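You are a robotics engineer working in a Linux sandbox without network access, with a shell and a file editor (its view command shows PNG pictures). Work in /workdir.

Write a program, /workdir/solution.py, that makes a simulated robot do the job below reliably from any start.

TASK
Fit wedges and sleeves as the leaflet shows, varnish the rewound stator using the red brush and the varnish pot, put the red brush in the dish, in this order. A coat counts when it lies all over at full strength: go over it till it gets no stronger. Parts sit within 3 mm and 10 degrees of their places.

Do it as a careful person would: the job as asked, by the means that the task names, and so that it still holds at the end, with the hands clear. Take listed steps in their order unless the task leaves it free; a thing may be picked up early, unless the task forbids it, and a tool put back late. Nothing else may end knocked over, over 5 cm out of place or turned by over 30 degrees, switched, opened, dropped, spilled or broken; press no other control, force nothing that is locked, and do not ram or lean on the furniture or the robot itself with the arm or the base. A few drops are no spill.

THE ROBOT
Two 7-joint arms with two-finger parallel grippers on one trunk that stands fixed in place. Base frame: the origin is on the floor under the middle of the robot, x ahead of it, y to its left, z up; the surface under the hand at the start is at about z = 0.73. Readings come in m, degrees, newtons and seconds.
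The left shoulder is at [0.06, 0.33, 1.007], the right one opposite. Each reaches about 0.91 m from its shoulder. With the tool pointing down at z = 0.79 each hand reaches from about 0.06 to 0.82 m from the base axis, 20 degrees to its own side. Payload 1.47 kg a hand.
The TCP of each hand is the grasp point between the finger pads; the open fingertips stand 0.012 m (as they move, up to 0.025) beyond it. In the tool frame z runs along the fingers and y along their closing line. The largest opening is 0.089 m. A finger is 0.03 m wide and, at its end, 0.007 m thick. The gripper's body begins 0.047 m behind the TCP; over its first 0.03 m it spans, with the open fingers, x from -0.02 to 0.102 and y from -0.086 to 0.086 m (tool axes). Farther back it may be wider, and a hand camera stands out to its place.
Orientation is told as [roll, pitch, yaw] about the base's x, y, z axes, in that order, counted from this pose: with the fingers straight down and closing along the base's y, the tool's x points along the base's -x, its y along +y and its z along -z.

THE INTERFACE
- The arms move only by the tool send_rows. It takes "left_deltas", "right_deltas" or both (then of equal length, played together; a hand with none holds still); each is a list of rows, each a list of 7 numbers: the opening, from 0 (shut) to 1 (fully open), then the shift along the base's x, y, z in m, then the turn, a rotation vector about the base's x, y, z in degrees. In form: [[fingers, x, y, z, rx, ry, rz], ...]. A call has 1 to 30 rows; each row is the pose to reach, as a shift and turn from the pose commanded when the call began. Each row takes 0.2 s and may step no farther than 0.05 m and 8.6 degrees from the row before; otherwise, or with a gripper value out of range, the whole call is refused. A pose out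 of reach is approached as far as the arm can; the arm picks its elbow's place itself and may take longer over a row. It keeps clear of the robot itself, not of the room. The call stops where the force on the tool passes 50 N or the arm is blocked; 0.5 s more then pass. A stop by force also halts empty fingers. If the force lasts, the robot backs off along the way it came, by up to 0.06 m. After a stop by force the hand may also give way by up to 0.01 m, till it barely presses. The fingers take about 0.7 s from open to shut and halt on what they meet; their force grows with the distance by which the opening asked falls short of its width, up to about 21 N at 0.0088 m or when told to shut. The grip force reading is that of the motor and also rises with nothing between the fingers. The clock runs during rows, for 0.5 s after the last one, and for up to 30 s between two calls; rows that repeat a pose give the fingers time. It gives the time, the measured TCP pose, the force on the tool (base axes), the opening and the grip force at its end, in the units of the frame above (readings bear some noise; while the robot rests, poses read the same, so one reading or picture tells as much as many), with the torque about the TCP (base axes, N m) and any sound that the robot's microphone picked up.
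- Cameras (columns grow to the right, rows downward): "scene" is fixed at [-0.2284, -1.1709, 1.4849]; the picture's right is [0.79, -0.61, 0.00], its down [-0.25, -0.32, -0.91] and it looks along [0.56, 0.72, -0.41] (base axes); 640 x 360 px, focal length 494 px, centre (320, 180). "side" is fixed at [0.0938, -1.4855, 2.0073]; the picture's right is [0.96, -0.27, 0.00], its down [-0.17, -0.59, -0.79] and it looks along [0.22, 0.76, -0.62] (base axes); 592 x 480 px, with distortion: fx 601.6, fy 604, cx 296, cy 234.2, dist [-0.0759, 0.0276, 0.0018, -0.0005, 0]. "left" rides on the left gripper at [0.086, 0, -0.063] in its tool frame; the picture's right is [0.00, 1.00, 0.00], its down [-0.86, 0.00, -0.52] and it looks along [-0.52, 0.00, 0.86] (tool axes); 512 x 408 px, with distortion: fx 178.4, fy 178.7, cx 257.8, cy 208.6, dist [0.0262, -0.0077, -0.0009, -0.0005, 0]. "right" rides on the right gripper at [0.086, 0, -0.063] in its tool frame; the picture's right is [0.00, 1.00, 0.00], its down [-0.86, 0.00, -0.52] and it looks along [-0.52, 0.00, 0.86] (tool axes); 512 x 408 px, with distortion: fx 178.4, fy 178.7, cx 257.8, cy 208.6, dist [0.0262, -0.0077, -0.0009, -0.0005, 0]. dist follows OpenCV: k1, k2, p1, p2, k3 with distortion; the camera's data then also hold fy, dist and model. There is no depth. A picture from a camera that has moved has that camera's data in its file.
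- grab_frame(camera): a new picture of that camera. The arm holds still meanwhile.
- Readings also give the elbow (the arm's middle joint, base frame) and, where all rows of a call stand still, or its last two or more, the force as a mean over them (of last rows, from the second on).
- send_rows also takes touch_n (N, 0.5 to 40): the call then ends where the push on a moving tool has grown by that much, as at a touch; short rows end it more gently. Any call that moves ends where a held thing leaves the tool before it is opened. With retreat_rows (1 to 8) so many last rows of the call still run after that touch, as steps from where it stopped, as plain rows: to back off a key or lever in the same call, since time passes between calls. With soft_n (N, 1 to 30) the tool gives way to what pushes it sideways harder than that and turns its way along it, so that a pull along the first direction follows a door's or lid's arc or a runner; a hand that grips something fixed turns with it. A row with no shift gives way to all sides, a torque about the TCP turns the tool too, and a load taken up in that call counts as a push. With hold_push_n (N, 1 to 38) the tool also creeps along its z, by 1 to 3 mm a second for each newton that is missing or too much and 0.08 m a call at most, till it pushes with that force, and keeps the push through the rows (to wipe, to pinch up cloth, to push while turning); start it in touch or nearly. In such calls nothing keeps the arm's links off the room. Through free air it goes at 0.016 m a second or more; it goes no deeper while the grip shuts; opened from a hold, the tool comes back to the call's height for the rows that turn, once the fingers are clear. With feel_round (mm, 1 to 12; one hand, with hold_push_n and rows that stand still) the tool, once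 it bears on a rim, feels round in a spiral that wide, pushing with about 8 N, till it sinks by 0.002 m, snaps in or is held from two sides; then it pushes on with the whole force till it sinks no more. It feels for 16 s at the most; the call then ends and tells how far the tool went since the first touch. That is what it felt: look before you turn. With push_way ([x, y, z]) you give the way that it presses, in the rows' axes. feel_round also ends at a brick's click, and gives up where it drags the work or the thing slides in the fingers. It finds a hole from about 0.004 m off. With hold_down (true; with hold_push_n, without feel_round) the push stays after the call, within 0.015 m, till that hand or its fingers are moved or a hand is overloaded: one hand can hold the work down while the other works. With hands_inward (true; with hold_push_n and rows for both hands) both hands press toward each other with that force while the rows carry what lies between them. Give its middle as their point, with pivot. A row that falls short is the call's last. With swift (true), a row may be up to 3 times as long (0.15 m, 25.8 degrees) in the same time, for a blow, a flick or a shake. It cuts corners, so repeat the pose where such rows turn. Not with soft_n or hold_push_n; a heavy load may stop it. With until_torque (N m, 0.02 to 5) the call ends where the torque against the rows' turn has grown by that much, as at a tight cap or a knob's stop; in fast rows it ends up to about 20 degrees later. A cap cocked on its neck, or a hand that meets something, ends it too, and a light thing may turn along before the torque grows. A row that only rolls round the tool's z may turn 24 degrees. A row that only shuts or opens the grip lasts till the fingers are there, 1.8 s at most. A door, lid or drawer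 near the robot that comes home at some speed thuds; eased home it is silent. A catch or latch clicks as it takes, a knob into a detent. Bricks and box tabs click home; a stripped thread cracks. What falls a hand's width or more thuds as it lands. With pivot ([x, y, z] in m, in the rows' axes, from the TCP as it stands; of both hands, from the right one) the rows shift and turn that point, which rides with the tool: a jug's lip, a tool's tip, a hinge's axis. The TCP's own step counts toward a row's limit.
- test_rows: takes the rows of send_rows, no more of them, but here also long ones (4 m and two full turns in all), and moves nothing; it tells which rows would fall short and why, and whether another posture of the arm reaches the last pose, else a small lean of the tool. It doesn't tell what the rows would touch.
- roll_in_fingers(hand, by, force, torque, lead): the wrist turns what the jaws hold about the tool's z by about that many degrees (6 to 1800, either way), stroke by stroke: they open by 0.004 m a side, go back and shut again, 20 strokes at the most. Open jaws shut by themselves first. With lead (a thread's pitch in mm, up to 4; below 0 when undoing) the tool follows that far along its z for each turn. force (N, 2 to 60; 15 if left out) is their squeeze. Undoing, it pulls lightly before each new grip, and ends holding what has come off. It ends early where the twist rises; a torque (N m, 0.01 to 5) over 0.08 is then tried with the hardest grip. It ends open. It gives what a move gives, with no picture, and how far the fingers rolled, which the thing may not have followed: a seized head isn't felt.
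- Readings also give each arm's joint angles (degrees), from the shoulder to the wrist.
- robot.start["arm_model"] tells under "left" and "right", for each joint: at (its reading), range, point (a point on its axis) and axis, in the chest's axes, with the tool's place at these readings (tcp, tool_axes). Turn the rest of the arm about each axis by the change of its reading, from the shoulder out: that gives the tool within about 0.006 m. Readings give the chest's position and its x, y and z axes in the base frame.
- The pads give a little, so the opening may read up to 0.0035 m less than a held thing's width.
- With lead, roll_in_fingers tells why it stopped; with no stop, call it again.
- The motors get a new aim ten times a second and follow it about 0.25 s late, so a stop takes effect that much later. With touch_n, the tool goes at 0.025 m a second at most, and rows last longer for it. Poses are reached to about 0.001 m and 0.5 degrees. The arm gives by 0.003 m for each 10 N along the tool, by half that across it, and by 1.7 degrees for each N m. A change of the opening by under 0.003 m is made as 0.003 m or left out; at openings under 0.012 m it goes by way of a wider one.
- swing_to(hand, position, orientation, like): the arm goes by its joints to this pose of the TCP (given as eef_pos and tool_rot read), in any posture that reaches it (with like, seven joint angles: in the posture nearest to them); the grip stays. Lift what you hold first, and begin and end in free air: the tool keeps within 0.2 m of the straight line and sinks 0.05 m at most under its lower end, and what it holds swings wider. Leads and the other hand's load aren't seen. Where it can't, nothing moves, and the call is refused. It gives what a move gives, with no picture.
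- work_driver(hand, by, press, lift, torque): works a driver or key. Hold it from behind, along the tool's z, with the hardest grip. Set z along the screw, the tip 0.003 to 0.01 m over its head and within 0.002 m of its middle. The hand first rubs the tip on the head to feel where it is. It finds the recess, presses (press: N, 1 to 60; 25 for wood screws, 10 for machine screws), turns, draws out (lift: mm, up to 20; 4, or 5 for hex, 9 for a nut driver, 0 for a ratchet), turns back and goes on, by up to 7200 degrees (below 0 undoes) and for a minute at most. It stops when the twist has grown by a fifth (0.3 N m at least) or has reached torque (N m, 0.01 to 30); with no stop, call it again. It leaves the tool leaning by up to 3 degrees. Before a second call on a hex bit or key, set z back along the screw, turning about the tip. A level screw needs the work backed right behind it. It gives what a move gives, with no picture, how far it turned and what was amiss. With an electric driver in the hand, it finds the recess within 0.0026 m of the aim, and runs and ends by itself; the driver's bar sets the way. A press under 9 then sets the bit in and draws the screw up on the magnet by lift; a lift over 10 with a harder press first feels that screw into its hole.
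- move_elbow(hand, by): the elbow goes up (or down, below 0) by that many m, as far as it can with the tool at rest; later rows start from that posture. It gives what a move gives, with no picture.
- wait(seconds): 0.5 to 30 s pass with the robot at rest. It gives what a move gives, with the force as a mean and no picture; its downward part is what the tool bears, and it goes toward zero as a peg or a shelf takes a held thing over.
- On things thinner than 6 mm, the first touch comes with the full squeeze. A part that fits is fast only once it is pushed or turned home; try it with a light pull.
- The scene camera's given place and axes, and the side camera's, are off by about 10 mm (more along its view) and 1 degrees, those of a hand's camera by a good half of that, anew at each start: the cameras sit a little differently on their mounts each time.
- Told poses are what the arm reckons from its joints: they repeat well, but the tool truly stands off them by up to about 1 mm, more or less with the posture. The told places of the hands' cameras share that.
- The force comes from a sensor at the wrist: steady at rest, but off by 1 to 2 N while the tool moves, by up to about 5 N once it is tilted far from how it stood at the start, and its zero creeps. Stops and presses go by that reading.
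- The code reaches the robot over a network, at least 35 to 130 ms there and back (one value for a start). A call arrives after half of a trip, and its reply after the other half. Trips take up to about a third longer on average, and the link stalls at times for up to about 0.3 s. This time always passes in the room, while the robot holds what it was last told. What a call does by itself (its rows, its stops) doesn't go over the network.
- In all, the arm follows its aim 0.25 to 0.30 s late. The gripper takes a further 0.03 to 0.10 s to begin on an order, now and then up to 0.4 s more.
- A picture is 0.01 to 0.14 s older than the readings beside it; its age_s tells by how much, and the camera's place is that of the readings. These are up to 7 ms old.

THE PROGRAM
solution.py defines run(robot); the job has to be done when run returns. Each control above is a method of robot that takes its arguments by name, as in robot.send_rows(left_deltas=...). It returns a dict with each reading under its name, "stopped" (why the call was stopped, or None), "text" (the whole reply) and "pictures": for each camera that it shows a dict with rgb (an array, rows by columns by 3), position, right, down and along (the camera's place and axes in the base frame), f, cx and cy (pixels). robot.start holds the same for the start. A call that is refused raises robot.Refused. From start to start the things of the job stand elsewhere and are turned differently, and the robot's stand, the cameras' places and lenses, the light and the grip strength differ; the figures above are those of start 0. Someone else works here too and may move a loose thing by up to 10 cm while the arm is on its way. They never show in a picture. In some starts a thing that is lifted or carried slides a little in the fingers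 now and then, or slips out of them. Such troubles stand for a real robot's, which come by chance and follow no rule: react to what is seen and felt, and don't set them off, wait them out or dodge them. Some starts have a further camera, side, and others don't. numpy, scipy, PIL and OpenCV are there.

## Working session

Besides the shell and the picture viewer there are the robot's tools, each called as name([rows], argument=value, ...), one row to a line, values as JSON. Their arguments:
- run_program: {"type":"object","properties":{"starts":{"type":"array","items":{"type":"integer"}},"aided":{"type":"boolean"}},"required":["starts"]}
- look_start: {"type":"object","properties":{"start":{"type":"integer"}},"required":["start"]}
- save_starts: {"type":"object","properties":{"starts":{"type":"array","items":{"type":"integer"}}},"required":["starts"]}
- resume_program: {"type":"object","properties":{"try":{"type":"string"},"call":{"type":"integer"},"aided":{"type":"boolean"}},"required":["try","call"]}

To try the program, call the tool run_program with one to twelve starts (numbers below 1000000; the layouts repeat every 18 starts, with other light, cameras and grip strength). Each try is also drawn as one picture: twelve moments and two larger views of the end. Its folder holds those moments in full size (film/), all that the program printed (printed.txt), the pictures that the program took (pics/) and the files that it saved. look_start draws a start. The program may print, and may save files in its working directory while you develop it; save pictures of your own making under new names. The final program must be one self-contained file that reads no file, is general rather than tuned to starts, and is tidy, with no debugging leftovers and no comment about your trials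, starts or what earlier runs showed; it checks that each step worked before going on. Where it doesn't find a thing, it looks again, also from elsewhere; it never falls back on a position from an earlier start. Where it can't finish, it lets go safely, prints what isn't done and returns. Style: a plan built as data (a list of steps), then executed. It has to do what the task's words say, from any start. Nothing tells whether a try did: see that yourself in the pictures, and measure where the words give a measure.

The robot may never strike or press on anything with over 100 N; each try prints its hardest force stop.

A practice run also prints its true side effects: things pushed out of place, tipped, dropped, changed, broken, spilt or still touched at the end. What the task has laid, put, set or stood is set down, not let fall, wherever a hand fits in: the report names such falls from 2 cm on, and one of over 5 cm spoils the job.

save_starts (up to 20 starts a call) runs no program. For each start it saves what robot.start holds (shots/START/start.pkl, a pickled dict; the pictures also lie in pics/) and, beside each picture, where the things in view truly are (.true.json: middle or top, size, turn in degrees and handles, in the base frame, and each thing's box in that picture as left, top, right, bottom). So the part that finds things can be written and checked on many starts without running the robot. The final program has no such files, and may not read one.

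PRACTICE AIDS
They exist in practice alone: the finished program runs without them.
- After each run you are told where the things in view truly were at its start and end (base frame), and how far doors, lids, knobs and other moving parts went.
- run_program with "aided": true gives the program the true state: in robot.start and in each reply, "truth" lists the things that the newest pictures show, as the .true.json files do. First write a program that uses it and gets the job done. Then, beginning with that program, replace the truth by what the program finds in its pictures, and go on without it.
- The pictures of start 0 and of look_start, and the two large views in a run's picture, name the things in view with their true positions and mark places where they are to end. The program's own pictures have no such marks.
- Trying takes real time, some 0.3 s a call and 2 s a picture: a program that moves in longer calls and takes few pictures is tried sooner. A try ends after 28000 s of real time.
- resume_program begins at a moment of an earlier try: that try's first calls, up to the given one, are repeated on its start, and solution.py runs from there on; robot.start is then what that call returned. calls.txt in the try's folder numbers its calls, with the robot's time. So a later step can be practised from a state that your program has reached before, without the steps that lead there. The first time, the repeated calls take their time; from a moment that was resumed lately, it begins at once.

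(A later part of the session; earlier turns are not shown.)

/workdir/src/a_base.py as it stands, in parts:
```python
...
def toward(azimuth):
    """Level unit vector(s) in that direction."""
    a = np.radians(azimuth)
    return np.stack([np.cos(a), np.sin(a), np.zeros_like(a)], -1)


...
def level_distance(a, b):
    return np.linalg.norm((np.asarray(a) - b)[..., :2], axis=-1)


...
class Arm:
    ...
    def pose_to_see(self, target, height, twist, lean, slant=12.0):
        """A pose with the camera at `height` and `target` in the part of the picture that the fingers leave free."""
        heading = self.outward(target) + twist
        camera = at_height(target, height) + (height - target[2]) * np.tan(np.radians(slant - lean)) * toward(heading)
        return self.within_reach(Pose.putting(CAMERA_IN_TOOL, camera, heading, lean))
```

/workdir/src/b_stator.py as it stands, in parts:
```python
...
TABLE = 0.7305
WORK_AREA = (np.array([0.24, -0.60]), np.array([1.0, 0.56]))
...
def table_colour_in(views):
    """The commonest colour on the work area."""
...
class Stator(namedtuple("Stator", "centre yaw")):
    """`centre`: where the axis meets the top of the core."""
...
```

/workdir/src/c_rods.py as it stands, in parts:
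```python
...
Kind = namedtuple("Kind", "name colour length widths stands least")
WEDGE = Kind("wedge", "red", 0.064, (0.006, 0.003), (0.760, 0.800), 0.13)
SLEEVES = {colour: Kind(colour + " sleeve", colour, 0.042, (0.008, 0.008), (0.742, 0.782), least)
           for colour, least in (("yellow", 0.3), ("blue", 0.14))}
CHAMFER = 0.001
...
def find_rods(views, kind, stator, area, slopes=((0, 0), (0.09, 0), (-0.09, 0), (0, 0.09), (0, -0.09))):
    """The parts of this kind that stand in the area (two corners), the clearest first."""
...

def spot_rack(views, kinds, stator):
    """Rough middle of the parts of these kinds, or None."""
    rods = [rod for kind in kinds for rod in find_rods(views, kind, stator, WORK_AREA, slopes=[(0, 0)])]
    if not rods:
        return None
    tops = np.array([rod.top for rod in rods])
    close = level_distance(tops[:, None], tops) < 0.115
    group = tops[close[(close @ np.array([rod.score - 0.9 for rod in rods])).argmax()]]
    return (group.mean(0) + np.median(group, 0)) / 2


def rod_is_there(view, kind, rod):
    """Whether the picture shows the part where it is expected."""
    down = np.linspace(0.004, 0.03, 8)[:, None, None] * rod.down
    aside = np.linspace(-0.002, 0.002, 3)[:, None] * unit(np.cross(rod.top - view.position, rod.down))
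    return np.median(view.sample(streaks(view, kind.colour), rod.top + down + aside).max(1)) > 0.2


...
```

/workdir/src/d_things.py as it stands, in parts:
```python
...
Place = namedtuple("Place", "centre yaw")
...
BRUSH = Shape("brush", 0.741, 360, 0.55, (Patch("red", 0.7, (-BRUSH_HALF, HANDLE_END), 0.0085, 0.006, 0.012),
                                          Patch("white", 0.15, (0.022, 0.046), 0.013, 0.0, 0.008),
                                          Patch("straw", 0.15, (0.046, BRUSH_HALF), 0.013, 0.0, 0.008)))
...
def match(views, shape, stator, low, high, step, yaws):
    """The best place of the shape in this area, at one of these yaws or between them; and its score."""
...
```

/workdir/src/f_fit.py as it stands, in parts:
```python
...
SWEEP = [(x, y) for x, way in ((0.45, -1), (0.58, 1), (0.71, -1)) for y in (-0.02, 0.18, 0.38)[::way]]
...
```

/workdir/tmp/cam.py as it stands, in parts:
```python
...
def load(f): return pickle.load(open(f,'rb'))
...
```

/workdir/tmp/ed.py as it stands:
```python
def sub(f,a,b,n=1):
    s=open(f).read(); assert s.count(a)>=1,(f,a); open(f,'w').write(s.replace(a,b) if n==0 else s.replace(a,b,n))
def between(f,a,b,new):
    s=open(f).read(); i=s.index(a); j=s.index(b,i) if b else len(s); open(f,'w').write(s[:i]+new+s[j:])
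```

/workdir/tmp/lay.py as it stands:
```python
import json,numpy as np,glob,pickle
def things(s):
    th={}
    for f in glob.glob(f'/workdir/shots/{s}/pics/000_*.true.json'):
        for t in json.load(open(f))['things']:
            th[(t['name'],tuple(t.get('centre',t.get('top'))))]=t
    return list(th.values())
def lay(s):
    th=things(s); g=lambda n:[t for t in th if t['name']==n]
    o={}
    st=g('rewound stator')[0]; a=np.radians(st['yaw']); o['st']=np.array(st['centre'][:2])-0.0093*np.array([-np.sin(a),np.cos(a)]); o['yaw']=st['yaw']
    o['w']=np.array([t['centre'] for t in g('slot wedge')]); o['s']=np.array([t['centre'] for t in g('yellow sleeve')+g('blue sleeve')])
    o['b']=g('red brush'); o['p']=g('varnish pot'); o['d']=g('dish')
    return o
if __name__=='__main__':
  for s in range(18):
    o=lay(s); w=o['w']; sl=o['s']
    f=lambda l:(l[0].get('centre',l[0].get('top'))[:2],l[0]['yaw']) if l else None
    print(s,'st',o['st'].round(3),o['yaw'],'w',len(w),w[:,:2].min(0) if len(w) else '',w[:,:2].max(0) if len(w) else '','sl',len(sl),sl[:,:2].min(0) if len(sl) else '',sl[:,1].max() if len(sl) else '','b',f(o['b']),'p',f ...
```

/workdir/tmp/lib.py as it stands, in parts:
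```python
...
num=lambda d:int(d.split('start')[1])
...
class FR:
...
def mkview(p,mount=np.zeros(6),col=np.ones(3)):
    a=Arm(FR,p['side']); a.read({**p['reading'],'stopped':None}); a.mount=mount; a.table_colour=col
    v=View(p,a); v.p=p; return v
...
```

```bash
cd /workdir; pkill -f r1.py; cat > tmp/r1.py <<'E'
from lib import *
def job(d):
    log=pickle.load(open(d+'/log.pkl','rb')); last=None; P=[]; st=None; mount=np.zeros(6)
    for l in open(d+'/log.txt'):
        m=re.match(r'\d+ stator (\w+ )?\[(.*?)\] (\S+) \[(.*?)\]',l)
        if m and (m[1] or 'left').strip()=='left' and st is None:
            mount=np.array(m[4].split(),float)/1000; st=(np.array(m[2].split(),float),float(m[3]))
    for i,(n,kw,r) in enumerate(log):
        if 'left_eef_pos' in r: last={k:v for k,v in r.items() if k not in('pictures','truth','text')}
        if n=='grab_frame' and kw['camera']=='left': P.append(dict(r['pictures']['left'],reading=last,side='left',call=i,mark=kw.get('_mark','')))
    dec=lambda p:dict(p,rgb=cv2.imdecode(p['rgb'],1))
    col=table_colour_in([mkview(dec(p)) for p in P[:2]])
    a=Arm(FR,'left'); SP=[a.pose_to_see(np.array([*s,TABLE]),1.05,0.,15.,15.).position for s in SWEEP]
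    out=[]; i=0
    while i+9<=len(P):
        if all(np.linalg.norm(SP[k]-P[i+k]['reading']['left_eef_pos'])<0.006 for k in range(9)):
            out.append(dict(d=d,k=len(out),P=P[i:i+9],close=P[i+9:i+12],st=st,mount=mount,col=col)); i+=9
        else: i+=1
    return out
if __name__=='__main__':
    os.makedirs('/workdir/tmp/sw',exist_ok=True)
    for d in sorted(sum([glob.glob(f'/workdir/runs/{r}_*') for r in ('028','029','030','031','034')],[])):
        try: res=job(d)
        except Exception as e: print(d,e); continue
        print(d[-14:],len(res),end='; ')
        for s in res: pickle.dump(s,open(f"/workdir/tmp/sw/{d.split('/')[-1]}_{s['k']}.pkl",'wb'))
E
cd tmp; time python r1.py 2>&1 | tail -5; ls sw | wc -l; df -h /workdir | tail -1
```

```text
s/028_start216 1; s/028_start218 1; s/028_start219 1; s/028_start221 1; s/028_start223 1; s/028_start225 1; s/028_start226 1; s/028_start227 1; s/028_start229 1; s/028_start230 1; s/028_start232 1; s/028_start233 1; 029_start10682 1; 029_start21795 1; 029_start32908 1; 029_start44021 1; /029_start5004 1; /029_start5117 1; 029_start55134 1; /029_start6230 1; 029_start66247 1; /029_start7343 1; /029_start8456 1; /029_start9569 1; uns/030_start0 5; ns/030_start11 2; uns/030_start5 6; uns/030_start8 2; uns/031_start1 6; ns/031_start13 6; ns/031_start16 5; uns/031_start2 6; uns/031_start6 6; uns/031_start9 6; uns/034_start1 4; ns/034_start10 4; ns/034_start14 4; ns/034_start17 4; uns/034_start4 4; uns/034_start7 4; 98
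/dev/vda        252G  7.0G   75G   9% /
real	0m13.791s
user	0m5.228s
sys	0m8.326s
```

```bash
cd /workdir; grep -n -B3 -A22 "def find_parts\|def find_rack\|SWEEP" old/src6/f_fit.py | sed -n 25,75p; cat > tmp/r2.py <<'E'
from lib import *
def load(f):
    s=pickle.load(open(f,'rb')); dec=lambda p:dict(p,rgb=cv2.imdecode(p['rgb'],1))
    s['views']=[mkview(dec(p),s['mount'],s['col']) for p in s['P']]; s['stator']=Stator(*s['st'])
    s['cviews']=lambda:[mkview(dec(p),s['mount'],s['col']) for p in s['close']]
    s['lay']=lay(num(s['d'])%18); return s
if __name__=='__main__':
  for f in sorted(glob.glob('/workdir/tmp/sw/*_0.pkl')):
    s=load(f); L=s['lay']; line=f"{f.split('/')[-1][:-6]:15s} L{num(s['d'])%18:2d}"
    for kinds,key in (([WEDGE],'w'),(list(SLEEVES.values()),'s')):
        rods=[r for k in kinds for r in find_rods(s['views'],k,s['stator'],WORK_AREA,slopes=[(0,0)])]
        mid=L[key].mean(0) if len(L[key]) else np.zeros(3)
        good=[r for r in rods if level_distance(r.top,mid)<0.1]; bad=[r for r in rods if level_distance(r.top,mid)>=0.1]
        line+=f" | {key} {len(good)} {np.mean([r.score for r in good] or [0]):.1f} bad {[(*r.top[:2].round(2).tolist(),round(float(r.score),1)) for r in bad]}"
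    print(line)
E
cd tmp; time python r2.py
```

```text
26-    foot = rod.top + 0.8 * hold.kind.length * rod.down
27-    tilt = np.degrees(np.arcsin(down @ ahead))
--
58-        self.bench.stator = stator
59-        return view
60-
61:    def find_parts(self, kind):
62-        """Finds the parts that stand in the rack of this kind."""
63-        arm, kinds = self.arm, [kind] if kind is WEDGE else list(SLEEVES.values())
64-        if not self.views:
65:            self.views = [self.look_from(arm.pose_to_see(np.array([x, y, TABLE]), 1.05, 0.0, 15.0, 15.0)) for x, y in SWEEP]
66-        middle = spot_rack(self.views, kinds, self.stator)
67-        if middle is None:
68-            raise Trouble(f"no {kind.name} is to be seen")
69-        views = [self.look_from(arm.pose_to_see(middle, 1.03, twist, lean, slant))
70-                 for twist, lean, slant in ((65, 12, 0), (0, 15, 26), (-65, 12, 0))]
71-        for each in kinds:
72-            self.rods[each] = find_rods(views, each, self.stator, (middle[:2] - 0.11, middle[:2] + 0.11))
73-            LOG('rods', each.name, [round(float(r.score), 2) for r in self.rods[each]])
74-        if not self.rods[kind]:
75-            raise self.miss(f"no {kind.name} is to be seen")
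76-
77-    def miss(self, why):
78-        """Forgets where the parts were."""
79-        self.rods, self.views = {}, []
80-        return Trouble(why)
81-
82-    def seat(self, kind, number):
83-        stator = self.stator
84-        return Seat(kind, number, stator.slot(number) if kind is WEDGE else stator.point(number, LEAD_RADIUS, LEAD_TOP))
85-
86-    def ways_to_pick(self, kind, rod):
87-        """The best way to take this part for each hold. The wedges' rack stands square to the base."""
028_start216    L 0 | w 5 1.1 bad [] | s 4 1.4 bad []
028_start218    L 2 | w 9 1.7 bad [] | s 4 2.1 bad []
028_start219    L 3 | w 9 1.6 bad [(0.82, 0.06, 1.1)] | s 4 1.8 bad [(0.81, 0.05, 1.0)]
028_start221    L 5 | w 9 1.9 bad [(0.38, 0.08, 1.1), (0.82, -0.07, 1.1)] | s 4 1.7 bad []
028_start223    L 7 | w 9 1.3 bad [(0.55, -0.07, 2.0), (0.79, 0.01, 1.1), (0.78, 0.05, 1.1), (0.78, -0.02, 1.0)] | s 3 1.2 bad []
028_start225    L 9 | w 9 1.4 bad [] | s 4 1.5 bad []
028_start226    L10 | w 9 1.7 bad [] | s 4 1.8 bad []
028_start227    L11 | w 9 1.5 bad [] | s 4 1.6 bad []
028_start229    L13 | w 8 1.3 bad [(0.34, 0.12, 1.1)] | s 4 1.3 bad []
028_start230    L14 | w 2 1.1 bad [] | s 3 1.2 bad []
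028_start232    L16 | w 9 1.6 bad [] | s 4 1.6 bad []
028_start233    L17 | w 9 1.7 bad [] | s 4 1.7 bad []
029_start10682  L 8 | w 9 2.3 bad [] | s 4 2.1 bad []
029_start21795  L15 | w 0 0.0 bad [(0.59, 0.19, 2.2), (0.59, 0.23, 2.1), (0.63, 0.23, 2.1), (0.59, 0.16, 2.0), (0.63, 0.19, 1.9), (0.54, 0.23, 1.8), (0.54, 0.16, 1.8), (0.54, 0.19, 1.7), (0.62, 0.16, 1.7)] | s 4 1.9 bad []
029_start32908  L 4 | w 9 2.1 bad [(0.8, -0.02, 1.1), (0.78, -0.05, 1.0), (0.79, 0.02, 1.0)] | s 4 1.9 bad []
029_start44021  L11 | w 9 1.8 bad [] | s 4 1.9 bad []
029_start5004   L 0 | w 8 1.4 bad [] | s 4 1.5 bad []
029_start5117   L 5 | w 9 1.6 bad [] | s 4 1.6 bad []
029_start55134  L 0 | w 1 1.0 bad [] | s 3 1.1 bad []
029_start6230   L 2 | w 9 1.6 bad [] | s 4 2.0 bad []
029_start66247  L 7 | w 9 1.5 bad [(0.54, -0.07, 2.7), (0.57, -0.07, 2.4), (0.79, -0.0, 1.2), (0.77, -0.02, 1.1)] | s 3 1.4 bad []
029_start7343   L17 | w 9 1.8 bad [] | s 4 1.8 bad []
029_start8456   L14 | w 9 2.0 bad [] | s 4 1.8 bad []
029_start9569   L11 | w 9 1.9 bad [] | s 4 1.9 bad []
030_start0      L 0 | w 8 1.2 bad [] | s 4 1.3 bad []
030_start11     L11 | w 9 2.3 bad [] | s 4 2.1 bad []
030_start5      L 5 | w 5 1.3 bad [] | s 4 1.2 bad []
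030_start8      L 8 | w 5 1.5 bad [] | s 4 1.5 bad []
031_start13     L13 | w 8 1.1 bad [(0.34, 0.14, 1.7)] | s 4 1.6 bad []
031_start16     L16 | w 9 1.9 bad [(0.47, -0.24, 1.0)] | s 4 1.7 bad []
031_start1      L 1 | w 9 1.3 bad [] | s 4 1.5 bad []
031_start2      L 2 | w 5 1.5 bad [] | s 4 1.5 bad []
031_start6      L 6 | w 9 1.2 bad [(0.82, -0.1, 1.1)] | s 4 1.4 bad []
031_start9      L 9 | w 9 1.6 bad [] | s 4 1.7 bad []
034_start10     L10 | w 7 1.2 bad [] | s 4 1.4 bad []
034_start14     L14 | w 6 1.2 bad [] | s 4 1.4 bad []
034_start17     L17 | w 9 1.8 bad [] | s 4 1.8 bad []
034_start1      L 1 | w 9 1.3 bad [] | s 4 1.5 bad []
034_start4      L 4 | w 3 1.1 bad [] | s 2 1.3 bad []
034_start7      L 7 | w 8 1.3 bad [(0.57, -0.07, 3.1), (0.55, -0.07, 2.0), (0.79, 0.0, 1.2), (0.78, -0.02, 1.0), (0.78, 0.05, 1.0)] | s 3 1.3 bad []
real	4m25.638s
user	4m8.147s
sys	0m41.522s
```

```bash
cd /workdir; grep -h " rods " runs/02[789]_*/log.txt | python -c "
import sys,re
d={}
for l in sys.stdin:
    m=re.match(r'\d+ rods (.*) \[(.*)\]',l); v=[float(x) for x in m[2].split(',') if x]
    d.setdefault(m[1],[]).append((len(v),min(v or [0])))
for k,v in d.items(): print(k,sorted(v,key=lambda x:x[1]))
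"; cat > tmp/r3.py <<'E'
from r2 import *
out={}
for f in sorted(glob.glob('/workdir/tmp/sw/*_0.pkl')):
    s=load(f); o=dict(L=s['lay'])
    for k in (WEDGE,*SLEEVES.values()):
        o[k.name]=[(r.top,r.score/2) for r in find_rods(s['views'],k._replace(least=k.least/2),s['stator'],WORK_AREA,slopes=[(0,0)])]
    t=time.time(); pl,sc=match(s['views'],BRUSH,s['stator'],*WORK_AREA,0.004,np.arange(0.,361,10)); o['brush']=(tuple(pl),sc)
    out[f.split('/')[-1][:-6]]=o
    b=s['lay']['b']; print(f.split('/')[-1][:-6],pl.centre[:2].round(2),round(pl.yaw),round(float(sc),2),b[0]['centre'][:2] if b else None,round(time.time()-t,1),flush=True)
pickle.dump(out,open('/workdir/tmp/r3.pkl','wb'))
E
cd tmp; time python r3.py
```

```text
wedge [(9, 0.15), (9, 0.18), (9, 0.24), (9, 0.24), (9, 0.27), (9, 0.28), (9, 0.29), (9, 0.31), (9, 0.31), (9, 0.32), (9, 0.34), (9, 0.34), (9, 1.03), (9, 1.35), (9, 1.57), (9, 1.79), (9, 1.83), (9, 1.99), (9, 2.07), (9, 2.11), (9, 2.11), (9, 2.11), (9, 2.13), (9, 2.17), (9, 2.17), (9, 2.2), (9, 2.28), (9, 2.39), (9, 2.4), (9, 2.4), (9, 2.49), (9, 2.54), (9, 2.57), (9, 2.63), (9, 2.66), (9, 2.7)]
yellow sleeve [(4, 0.14), (2, 0.2), (2, 0.21), (2, 0.41), (2, 0.43), (2, 0.43), (2, 0.43), (2, 0.43), (2, 0.44), (2, 0.44), (2, 0.45), (2, 0.45), (2, 0.45), (2, 0.46), (2, 0.46), (2, 1.28), (2, 1.37), (2, 1.4), (2, 1.41), (2, 1.42), (2, 1.46), (2, 1.46), (2, 1.46), (2, 1.46), (2, 1.47), (2, 1.48), (2, 1.48), (2, 1.48), (2, 1.49), (2, 1.49), (2, 1.51), (2, 1.51), (2, 1.51), (2, 1.52), (2, 1.52), (2, 1.52), (2, 1.56), (2, 1.56), (2, 1.58)]
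blue sleeve [(0, 0), (0, 0), (0, 0), (2, 0.22), (2, 0.26), (2, 0.26), (2, 0.27), (2, 0.27), (2, 0.28), (2, 0.29), (2, 0.3), (2, 0.3), (2, 0.3), (2, 0.32), (2, 0.34), (2, 1.64), (2, 1.79), (2, 1.9), (2, 1.9), (2, 1.91), (2, 1.93), (2, 1.99), (2, 2.01), (2, 2.02), (2, 2.04), (2, 2.06), (2, 2.06), (2, 2.09), (2, 2.13), (2, 2.14), (2, 2.19), (2, 2.23), (2, 2.29), (2, 2.3), (2, 2.31), (2, 2.37), (2, 2.44), (2, 2.47), (2, 2.59)]
028_start216 [ 0.38 -0.34] 138 0.67 [0.381, -0.341] 0.8
028_start218 [ 0.5  -0.12] 100 0.89 [0.495, -0.122] 0.8
028_start219 [ 0.54 -0.1 ] 71 0.81 [0.536, -0.098] 1.2
028_start221 [0.36 0.05] 261 0.77 [0.359, 0.047] 0.8
028_start223 [ 0.52 -0.09] 181 0.78 [0.521, -0.087] 0.8
028_start225 [ 0.44 -0.23] 59 0.82 [0.441, -0.225] 0.8
028_start226 [ 0.42 -0.27] 351 0.73 [0.423, -0.272] 0.8
028_start227 [ 0.51 -0.35] 117 0.7 [0.511, -0.349] 0.8
028_start229 [0.32 0.06] 270 0.86 [0.317, 0.061] 0.8
028_start230 [ 0.41 -0.33] 210 0.81 [0.409, -0.333] 0.8
028_start232 [ 0.48 -0.28] 0 0.76 [0.478, -0.283] 0.7
028_start233 [ 0.55 -0.27] 208 0.78 [0.548, -0.274] 0.8
029_start10682 [ 0.59 -0.3 ] 277 0.78 [0.588, -0.297] 0.7
029_start21795 [ 0.41 -0.27] 120 0.78 [0.412, -0.265] 0.7
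029_start32908 [ 0.42 -0.27] 123 0.72 [0.424, -0.267] 0.7
029_start44021 [ 0.51 -0.35] 118 0.7 [0.511, -0.349] 0.7
029_start5004 [ 0.38 -0.34] 140 0.68 [0.381, -0.341] 0.7
029_start5117 [0.36 0.04] 262 0.81 [0.359, 0.047] 0.8
029_start55134 [ 0.38 -0.34] 139 0.67 [0.381, -0.341] 0.7
029_start6230 [ 0.5  -0.12] 100 0.88 [0.495, -0.122] 0.8
029_start66247 [ 0.52 -0.09] 183 0.8 [0.521, -0.087] 0.8
029_start7343 [ 0.55 -0.28] 208 0.8 [0.548, -0.274] 0.8
029_start8456 [ 0.41 -0.33] 210 0.77 [0.409, -0.333] 0.8
029_start9569 [ 0.52 -0.35] 118 0.69 [0.511, -0.349] 0.7
030_start0 [ 0.38 -0.34] 140 0.66 [0.381, -0.341] 0.7
030_start11 [ 0.51 -0.35] 119 0.67 [0.511, -0.349] 0.7
030_start5 [0.36 0.05] 262 0.79 [0.359, 0.047] 0.8
030_start8 [ 0.59 -0.3 ] 278 0.73 [0.588, -0.297] 0.7
031_start13 [0.32 0.06] 270 0.86 [0.317, 0.061] 0.8
031_start16 [ 0.48 -0.29] 360 0.77 [0.478, -0.283] 0.9
031_start1 [ 0.62 -0.24] 193 0.77 [0.62, -0.243] 0.9
031_start2 [ 0.49 -0.12] 99 0.83 [0.495, -0.122] 0.9
031_start6 [ 0.46 -0.25] 118 0.75 [0.467, -0.247] 0.8
031_start9 [ 0.44 -0.23] 59 0.82 [0.441, -0.225] 0.8
034_start10 [ 0.42 -0.27] 350 0.75 [0.423, -0.272] 0.8
034_start14 [ 0.41 -0.34] 210 0.76 [0.409, -0.333] 0.9
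034_start17 [ 0.55 -0.28] 208 0.79 [0.548, -0.274] 0.8
034_start1 [ 0.62 -0.24] 191 0.77 [0.62, -0.243] 0.8
034_start4 [ 0.42 -0.26] 123 0.73 [0.424, -0.267] 0.9
034_start7 [ 0.52 -0.09] 183 0.77 [0.521, -0.087] 0.7
real	4m25.549s
user	4m5.446s
sys	0m41.904s
```

```bash
cd /workdir/tmp; cat > r4.py <<'E'
from lib import *
out=pickle.load(open('r3.pkl','rb'))
for d,o in out.items():
    L=o['L']; b=Place(*o['brush'][0]); line=f"{d:15s}"
    def nb(t):
        e=t-b.centre; return abs(e@toward(b.yaw))<0.1 and abs(e@toward(b.yaw+90))<0.035
    for names,key in ((['wedge'],'w'),(['yellow sleeve','blue sleeve'],'s')):
        rods=[r for n in names for r in o[n] if not nb(r[0])]
        mid=L[key].mean(0) if len(L[key]) else np.array([.585,.195,0])
        good=sorted(r[1] for r in rods if level_distance(r[0],mid)<0.085); bad=sorted(r[1] for r in rods if level_distance(r[0],mid)>=0.085)[::-1]
        line+=f" | {key} {len(good)} {good[0]:.2f}..{good[-1]:.2f} bad {len(bad)} {np.round(bad[:4],1)}"
    print(line)
E
python r4.py; grep -H "rods wedge" ../runs/02[789]_*/log.txt | grep -E "1\.03|1\.35|0\.15|0\.18"
```

```text
028_start216    | w 8 0.75..1.27 bad 4 [1.  0.8 0.7 0.6] | s 4 1.16..1.65 bad 2 [0.8 0.6]
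028_start218    | w 9 1.30..2.32 bad 1 [0.7] | s 4 1.64..2.66 bad 1 [0.6]
028_start219    | w 9 1.34..2.10 bad 5 [1.1 0.7 0.6 0.6] | s 4 1.34..2.18 bad 6 [1.  0.7 0.6 0.6]
028_start221    | w 9 1.65..2.08 bad 3 [1.1 0.6 0.5] | s 4 1.53..2.06 bad 5 [0.8 0.7 0.7 0.6]
028_start223    | w 9 1.13..1.66 bad 6 [1.1 1.1 1.  0.6] | s 4 0.75..1.45 bad 2 [0.8 0.6]
028_start225    | w 9 1.23..1.56 bad 0 [] | s 4 1.30..1.80 bad 3 [0.5 0.5 0.5]
028_start226    | w 9 1.43..2.13 bad 0 [] | s 4 1.41..2.32 bad 5 [0.7 0.6 0.6 0.6]
028_start227    | w 9 1.10..1.89 bad 1 [0.7] | s 4 1.34..1.90 bad 0 []
028_start229    | w 9 0.97..1.65 bad 5 [0.9 0.8 0.8 0.7] | s 4 1.06..1.50 bad 6 [0.7 0.7 0.7 0.6]
028_start230    | w 9 0.71..1.11 bad 4 [1.  0.9 0.7 0.6] | s 4 0.93..1.39 bad 7 [0.8 0.8 0.6 0.6]
028_start232    | w 9 1.35..1.77 bad 0 [] | s 4 1.35..1.89 bad 3 [0.6 0.6 0.6]
028_start233    | w 9 1.41..2.05 bad 0 [] | s 4 1.34..2.17 bad 2 [0.6 0.5]
029_start10682  | w 9 1.97..2.88 bad 1 [0.9] | s 4 1.53..2.72 bad 0 []
029_start21795  | w 9 1.71..2.16 bad 5 [0.8 0.7 0.7 0.6] | s 4 1.38..2.35 bad 1 [0.8]
029_start32908  | w 9 1.75..2.43 bad 7 [1.1 1.  1.  0.7] | s 4 1.09..2.48 bad 0 []
029_start44021  | w 9 1.37..2.34 bad 1 [0.6] | s 4 1.47..2.38 bad 0 []
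029_start5004   | w 8 0.86..1.75 bad 5 [1.5 0.9 0.8 0.5] | s 4 1.27..1.73 bad 12 [0.8 0.8 0.7 0.6]
029_start5117   | w 9 1.41..1.99 bad 2 [0.5 0.5] | s 4 1.32..1.92 bad 4 [0.7 0.6 0.5 0.5]
029_start55134  | w 8 0.54..1.04 bad 3 [0.8 0.7 0.7] | s 4 0.94..1.22 bad 3 [0.7 0.6 0.5]
029_start6230   | w 9 1.14..2.22 bad 0 [] | s 4 1.60..2.52 bad 6 [0.6 0.6 0.5 0.5]
029_start66247  | w 9 1.23..1.72 bad 7 [1.2 1.1 1.  0.7] | s 4 0.88..1.49 bad 2 [0.6 0.5]
029_start7343   | w 9 1.72..2.02 bad 0 [] | s 4 1.37..2.24 bad 1 [0.5]
029_start8456   | w 9 1.53..2.63 bad 3 [0.9 0.8 0.5] | s 4 1.46..2.27 bad 3 [0.6 0.6 0.5]
029_start9569   | w 9 1.45..2.49 bad 1 [0.8] | s 4 1.51..2.38 bad 2 [0.5 0.5]
030_start0      | w 8 0.93..1.56 bad 4 [1.1 0.8 0.7 0.5] | s 4 1.12..1.58 bad 2 [0.7 0.6]
030_start11     | w 9 1.95..2.95 bad 1 [0.6] | s 4 1.52..2.74 bad 0 []
030_start5      | w 9 0.81..1.70 bad 2 [0.7 0.6] | s 4 1.06..1.55 bad 1 [0.5]
030_start8      | w 9 0.90..2.04 bad 1 [0.9] | s 4 1.24..1.70 bad 0 []
031_start13     | w 9 0.96..1.37 bad 4 [0.9 0.9 0.7 0.5] | s 4 1.28..1.97 bad 5 [0.7 0.6 0.6 0.5]
031_start16     | w 9 1.60..2.21 bad 1 [1.] | s 4 1.38..2.05 bad 1 [0.5]
031_start1      | w 9 1.10..1.50 bad 2 [0.8 0.7] | s 4 1.35..1.60 bad 0 []
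031_start2      | w 9 0.76..1.84 bad 0 [] | s 4 1.35..1.72 bad 0 []
031_start6      | w 9 1.07..1.46 bad 8 [1.1 0.9 0.9 0.8] | s 4 1.31..1.54 bad 5 [0.8 0.7 0.6 0.6]
031_start9      | w 9 1.44..1.85 bad 0 [] | s 4 1.40..2.04 bad 1 [0.5]
034_start10     | w 9 0.87..1.37 bad 0 [] | s 4 1.16..1.75 bad 2 [0.6 0.6]
034_start14     | w 9 0.93..1.32 bad 2 [1.  0.8] | s 4 1.23..1.69 bad 6 [0.9 0.9 0.8 0.7]
034_start17     | w 9 1.39..1.98 bad 0 [] | s 4 1.44..2.31 bad 1 [0.5]
034_start1      | w 9 1.08..1.47 bad 2 [0.9 0.6] | s 4 1.35..1.63 bad 0 []
034_start4      | w 9 0.61..1.26 bad 6 [1.  1.  0.9 0.6] | s 4 0.71..1.37 bad 1 [0.6]
034_start7      | w 9 0.99..1.69 bad 7 [1.2 1.  1.  0.7] | s 4 0.79..1.46 bad 2 [0.7 0.5]
../runs/027_start112/log.txt:115 rods wedge [0.36, 0.33, 0.31, 0.31, 0.26, 0.23, 0.22, 0.2, 0.18]
../runs/027_start114/log.txt:114 rods wedge [0.4, 0.37, 0.36, 0.31, 0.28, 0.26, 0.24, 0.2, 0.15]
../runs/028_start230/log.txt:147 rods wedge [3.16, 2.89, 2.82, 2.27, 1.97, 1.94, 1.74, 1.49, 1.35]
../runs/029_start55134/log.txt:145 rods wedge [3.06, 3.04, 2.98, 2.21, 1.93, 1.79, 1.39, 1.27, 1.03]
```

```bash
cd /workdir/tmp; cat > r5.py <<'E'
from r2 import *
for f in sorted(glob.glob('/workdir/tmp/sw/*.pkl')):
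    s=pickle.load(open(f,'rb'))
    if len(s['close'])<3 or abs(s['close'][0]['position'][2]-1.03)>0.004 or abs(s['close'][2]['position'][2]-1.03)>0.004: continue
    dec=lambda p:dict(p,rgb=cv2.imdecode(p['rgb'],1)); V=[mkview(dec(p),s['mount'],s['col']) for p in s['close']]; st=Stator(*s['st'])
    L=lay(num(s['d'])%18); w=L['w'].mean(0) if len(L['w']) else np.array([.585,.195,0]); sl=L['s'].mean(0)
    c=(V[0].position+V[2].position)/2
    kinds,mid=([WEDGE],w) if level_distance(c,w)<level_distance(c,sl) else (list(SLEEVES.values()),sl)
    if level_distance(c,mid)>0.12 or (kinds==[WEDGE] and s['k']): continue
    line=f"{f.split('/')[-1][:-4]:17s}"
    for k in kinds:
        rods=find_rods(V,k._replace(least=k.least*.35),st,(mid[:2]-.13,mid[:2]+.13))
        good=sorted(r.score*.35 for r in rods if level_distance(r.top,mid)<0.07); bad=[r.score*.35 for r in rods if level_distance(r.top,mid)>=0.07]
        line+=f" | {k.name[:3]} {len(good)} {np.round(good[:3],2)} bad {np.round(bad[:4],2)}"
    print(line,flush=True)
E
time python r5.py
```

```text
028_start216_0    | wed 8 [1.53 1.87 1.97] bad [2.99]
028_start218_0    | wed 9 [2.13 2.2  2.5 ] bad [0.48]
028_start219_0    | wed 9 [2.36 2.49 2.72] bad [0.35]
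028_start221_0    | wed 7 [2.18 2.5  2.53] bad [3.36 3.36]
028_start223_0    | wed 9 [1.72 2.01 2.19] bad [0.46 0.4 ]
028_start225_0    | wed 9 [2.42 2.47 2.57] bad [0.44 0.37]
028_start226_0    | wed 7 [2.89 2.9  3.  ] bad [3.81 3.74]
028_start227_0    | wed 9 [1.7  2.16 2.17] bad []
028_start229_0    | wed 9 [2.13 2.41 2.48] bad [0.4]
028_start230_0    | wed 9 [1.34 1.46 1.69] bad [0.51 0.44]
028_start232_0    | wed 9 [2.52 2.53 2.89] bad [0.48 0.43]
028_start233_0    | wed 7 [2.42 2.76 2.81] bad [3.58 3.47]
029_start10682_0  | wed 8 [2.8  2.83 2.97] bad [3.71]
029_start21795_0  | wed 9 [2.45 2.67 2.8 ] bad [0.43 0.37]
029_start32908_0  | wed 9 [2.68 2.82 2.98] bad [0.36 0.36]
029_start44021_0  | wed 9 [2.25 2.27 2.53] bad []
029_start5004_0   | wed 8 [2.   2.42 2.5 ] bad [3.15]
029_start5117_0   | wed 7 [2.08 2.51 2.72] bad [3.29 3.22]
029_start55134_0  | wed 8 [1.06 1.26 1.35] bad [2.96]
029_start6230_0   | wed 9 [2.26 2.4  2.41] bad [0.41]
029_start66247_0  | wed 9 [2.23 2.25 2.48] bad [0.49 0.41]
029_start7343_0   | wed 7 [2.02 2.43 2.68] bad [3.23 3.06]
029_start8456_0   | wed 9 [2.63 2.84 3.09] bad []
029_start9569_0   | wed 9 [2.38 2.46 2.47] bad []
030_start0_0      | yel 2 [1.54 1.61] bad [] | blu 2 [1.84 2.27] bad [0.71 0.45]
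030_start0_1      | yel 1 [0.89] bad [] | blu 2 [2.18 2.41] bad [0.55 0.4  0.37 0.37]
030_start0_2      | yel 0 [] bad [] | blu 2 [2.06 2.27] bad [0.62 0.38 0.37]
030_start0_3      | yel 0 [] bad [] | blu 2 [2.14 2.32] bad [0.57 0.41 0.39]
030_start0_4      | yel 0 [] bad [] | blu 2 [2.19 2.37] bad [0.55 0.47 0.39]
030_start11_0     | yel 2 [1.47 1.67] bad [] | blu 2 [2.18 2.34] bad [0.6  0.47 0.38 0.37]
030_start11_1     | yel 1 [1.38] bad [] | blu 2 [2.52 2.67] bad [0.53 0.38 0.37]
030_start5_0      | yel 2 [1.4  1.57] bad [] | blu 2 [1.99 2.47] bad [0.87 0.7  0.7  0.38]
030_start5_1      | yel 1 [1.31] bad [] | blu 2 [2.1  2.45] bad [0.91 0.82 0.64 0.38]
030_start5_2      | yel 0 [] bad [] | blu 2 [2.26 2.64] bad [0.83 0.77 0.45 0.39]
030_start5_3      | yel 0 [] bad [] | blu 2 [2.21 2.59] bad [0.82 0.73 0.43 0.36]
030_start5_4      | yel 0 [] bad [] | blu 2 [2.13 2.46] bad [0.83 0.8  0.43 0.38]
030_start5_5      | yel 0 [] bad [] | blu 2 [2.11 2.54] bad [0.82 0.77 0.73 0.47]
030_start8_0      | yel 2 [1.52 1.65] bad [] | blu 2 [2.21 2.23] bad [0.93 0.43 0.38]
030_start8_1      | yel 1 [1.59] bad [] | blu 2 [1.84 2.07] bad [0.55]
031_start13_0     | wed 9 [2.2  2.49 2.69] bad [0.42 0.38]
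031_start13_5     | yel 2 [1.66 1.85] bad [] | blu 2 [3.49 3.49] bad [0.51]
031_start16_0     | wed 9 [2.22 2.5  2.7 ] bad [0.4]
031_start1_0      | wed 9 [1.84 2.13 2.38] bad [0.52 0.48]
031_start2_0      | wed 9 [1.77 1.94 2.  ] bad [0.51 0.36]
031_start6_0      | wed 9 [2.15 2.43 2.62] bad []
031_start9_0      | wed 9 [2.3  2.53 2.61] bad [0.35 0.35]
034_start10_0     | wed 7 [2.27 2.41 2.64] bad [3.3  3.22]
034_start10_2     | yel 2 [1.41 1.62] bad [] | blu 2 [1.9  2.32] bad [0.52 0.43 0.39 0.37]
034_start10_3     | yel 1 [1.66] bad [1.12] | blu 2 [2.03 2.21] bad [0.53 0.4  0.39 0.37]
034_start14_0     | wed 9 [2.17 2.51 2.54] bad [0.45 0.38]
034_start14_2     | yel 2 [1.46 1.65] bad [] | blu 2 [1.84 2.15] bad [0.46 0.38 0.35]
034_start17_0     | wed 7 [2.41 2.7  2.85] bad [3.37 3.32]
034_start17_2     | yel 2 [1.5  1.67] bad [] | blu 2 [1.98 2.23] bad [0.87 0.61]
034_start17_3     | yel 1 [1.38] bad [1.48] | blu 2 [1.89 2.23] bad [0.9  0.75 0.38 0.35]
034_start1_0      | wed 9 [1.73 2.06 2.39] bad [0.48 0.47]
034_start1_2      | yel 2 [1.41 1.58] bad [] | blu 2 [1.53 2.18] bad [0.93 0.56 0.37 0.36]
034_start4_0      | wed 9 [1.21 1.59 1.67] bad []
034_start4_2      | yel 2 [1.39 1.61] bad [] | blu 2 [2.07 2.21] bad [0.97 0.36 0.36 0.36]
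034_start7_2      | yel 2 [1.53 1.66] bad [] | blu 2 [1.74 1.94] bad [0.91 0.38]
real	0m27.408s
user	0m27.247s
sys	0m0.332s
```

```bash
cd /workdir; grep -H -A14 " wipe " runs/034_*/log.txt | cut -c6-170 | grep -v "refit\|wiggle" | head -70
```

```text
034_start1/log.txt:186 wipe 0.8 -70 true centre off [-0.3  0.2  1.1] tilt 90
034_start1/log.txt-197 wiped [0.  0.1 0.6] true centre off [-1.  -0.4 -1.1] tilt 132
034_start1/log.txt-211 tip wedge 0.006 20.0 [-2.6 -0.  -0.9] true centre off [-0.9  0.2 -1.7] tilt 158
034_start1/log.txt-217 err [ 0.5 -0.3 -0.4] 4 true centre off [ 0.9  0.5 -1.4] tilt 178
034_start1/log.txt-228 fitted 0.95
034_start1/log.txt-228 STEP fit wedge 1 True
034_start1/log.txt-275 rods yellow sleeve [1.55, 1.38]
034_start1/log.txt-275 rods blue sleeve [2.18, 1.54]
034_start1/log.txt-275 --- yellow sleeve 42.0 score 0.68
034_start1/log.txt-282 gap 0.0079

034_start14/log.txt:333 wipe 0.98 -70 true centre off [-0.9 -0.2  0.7] tilt 90
034_start14/log.txt-343 wiped [1.  1.1 0.3] true centre off [-5.4 -0.2 -8.2] tilt 118
034_start14/log.txt-357 tip yellow sleeve 0.008 20.0 [-5.2 -0.  -1.9] true centre off [-5.2  0.2 -8.1] tilt 172
034_start14/log.txt-365 err [ 0.1 -0.1 -0.1] 30 true centre off [ 0.1  0.6 -5.9] tilt 168
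034_start14/log.txt-367 touch 5.9 [ 0.  -0.4  0.2]
034_start14/log.txt-377 tip yellow sleeve 0.008 20.0 [-0.1 -0.  -0. ] true centre off [ 0.7 -0.3 -5.9] tilt 172
034_start14/log.txt-385 err [-0.2 -0.2  0. ] 30 true centre off [ 0.4 -0.4 -5.7] tilt 168
034_start14/log.txt-387 touch 23.8 [ 0.9 -1.2  0.8]

034_start17/log.txt:190 wipe 1.07 70 true centre off [-1.2 -0.7  0.2] tilt 90
034_start17/log.txt-201 wiped [2.3 1.3 1.7] true centre off [-0.5  0.8 -1. ] tilt 134
034_start17/log.txt-215 tip wedge 0.006 20.0 [-3.7 -0.  -1.4] true centre off [-1.3 -0.2 -2.1] tilt 156
034_start17/log.txt-224 err [-0.3  0.   0.3] 26 true centre off [ 3.6 -0.3 -0.9] tilt 176
034_start17/log.txt-226 touch 16.5 [ 0.1 -0.9  0.3]
034_start17/log.txt-235 fitted 0.9
034_start17/log.txt-235 STEP fit wedge 1 True
034_start17/log.txt-283 rods yellow sleeve [1.68, 1.52]
034_start17/log.txt-283 rods blue sleeve [2.31, 2.06]
034_start17/log.txt-283 --- yellow sleeve 42.0 score 0.37

034_start4/log.txt:188 wipe 0.59 -95 true centre off [ 1.1  0.5 -0. ] tilt 90
034_start4/log.txt-199 wiped [-1.  -1.4  1.2] true centre off [-0.1  0.1 -1.7] tilt 135
034_start4/log.txt-213 tip wedge 0.006 20.0 [-4.7 -0.  -1.7] true centre off [-0.9  0.3 -2.4] tilt 155
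034_start4/log.txt-219 err [-0.3 -0.2  0.2] 44 true centre off [ 4.3  0.5 -0. ] tilt 175
034_start4/log.txt-221 touch 16.3 [ 0.2 -0.9 -0.3]
034_start4/log.txt-231 fitted 1.06
034_start4/log.txt-231 STEP fit wedge 1 True
034_start4/log.txt-278 rods yellow sleeve [1.63, 1.38]
034_start4/log.txt-278 rods blue sleeve [2.23, 2.11]
```

```bash
cd /workdir; sed -n '/^387/,$p' runs/034_start14/log.txt | cut -c1-150 | head -20; cat tmp/ed.py
PYTHONPATH=tmp python - <<'E'
from ed import *
sub('src/c_rods.py','(0.760, 0.800), 0.13)','(0.760, 0.800), 0.1)')
sub('src/c_rods.py','(("yellow", 0.3), ("blue", 0.14))','(("yellow", 0.25), ("blue", 0.14))')
between('src/c_rods.py','def spot_rack(','def rod_is_there(','''def not_on(brush, rods):
    """The rods without those that are only the brush's handle."""
    if brush is None:
        return rods
    frame = toward(brush.yaw + np.array([0.0, 90.0]))
    return [rod for rod in rods if np.any(abs(frame @ (rod.top - brush.centre)) > (0.1, 0.035))]


def spot_racks(views, kinds, stator, brush):
    """Rough middles of the groups that parts of these kinds seem to form, the likeliest first."""
    rods = not_on(brush, [rod for kind in kinds for rod in find_rods(
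        views, kind._replace(least=0.7 * kind.least), stator, WORK_AREA, slopes=[(0, 0)])])
    middles = []
    while rods and len(middles) < 3:
        tops = np.array([rod.top for rod in rods])
        close = level_distance(tops[:, None], tops) < 0.115
        group = close[(close @ np.array([min(rod.score, 2.5) - 0.8 for rod in rods])).argmax()]
        middles.append((tops[group].mean(0) + np.median(tops[group], 0)) / 2)
        rods = [rod for rod, taken in zip(rods, group) if not taken]
    return middles


''')
E
grep -n "def not_on" -B6 -A28 src/c_rods.py | head -60
```

```text
387 touch 23.8 [ 0.9 -1.2  0.8]
388 wiggle 0.0025 0.2
389 wiggle 0.0045 0.1
390 wiggle -0.0025 -2.1
398 err [ 0.4 -0.3  0.3] 30 true centre off [ 0.1  0.  -6.6] tilt 168
400 touch 33.0 [-1.  -2.   0.8]
401 wiggle 0.0025 -0.5
402 wiggle 0.0045 1.2
403 wiggle -0.0025 -4.7
410 refit (18, array([ 0.09, -0.09,  0.  ]), 0.07)
410 fitted -0.14
413 refit (18, array([-0.38, -0.17,  0.02]), 0.09)
413 fitted 0.27
413 TROUBLE fit yellow sleeve 1 the yellow sleeve is not in its seat
413 STEP fit yellow sleeve 1 False
424 STEP take the left hand clear True
def sub(f,a,b,n=1):
    s=open(f).read(); assert s.count(a)>=1,(f,a); open(f,'w').write(s.replace(a,b) if n==0 else s.replace(a,b,n))
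def between(f,a,b,new):
    s=open(f).read(); i=s.index(a); j=s.index(b,i) if b else len(s); open(f,'w').write(s[:i]+new+s[j:])
77-        change = np.linalg.lstsq(np.vstack(equations), np.concatenate(errors), rcond=None)[0]
78-        middle, slope = middle + change[:2], slope + change[2:]
79-    top = np.append(middle + (kind.stands[1] - heights.mean()) * slope, kind.stands[1])
80-    return top, -unit(np.append(slope, 1.0))
81-
82-
83:def not_on(brush, rods):
84-    """The rods without those that are only the brush's handle."""
85-    if brush is None:
86-        return rods
87-    frame = toward(brush.yaw + np.array([0.0, 90.0]))
88-    return [rod for rod in rods if np.any(abs(frame @ (rod.top - brush.centre)) > (0.1, 0.035))]
89-
90-
91-def spot_racks(views, kinds, stator, brush):
92-    """Rough middles of the groups that parts of these kinds seem to form, the likeliest first."""
93-    rods = not_on(brush, [rod for kind in kinds for rod in find_rods(
94-        views, kind._replace(least=0.7 * kind.least), stator, WORK_AREA, slopes=[(0, 0)])])
95-    middles = []
96-    while rods and len(middles) < 3:
97-        tops = np.array([rod.top for rod in rods])
98-        close = level_distance(tops[:, None], tops) < 0.115
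99-        group = close[(close @ np.array([min(rod.score, 2.5) - 0.8 for rod in rods])).argmax()]
100-        middles.append((tops[group].mean(0) + np.median(tops[group], 0)) / 2)
101-        rods = [rod for rod, taken in zip(rods, group) if not taken]
102-    return middles
103-
104-
105-def rod_is_there(view, kind, rod):
106-    """Whether the picture shows the part where it is expected."""
107-    down = np.linspace(0.004, 0.03, 8)[:, None, None] * rod.down
108-    aside = np.linspace(-0.002, 0.002, 3)[:, None] * unit(np.cross(rod.top - view.position, rod.down))
109-    return np.median(view.sample(streaks(view, kind.colour), rod.top + down + aside).max(1)) > 0.2
110-
111-
```

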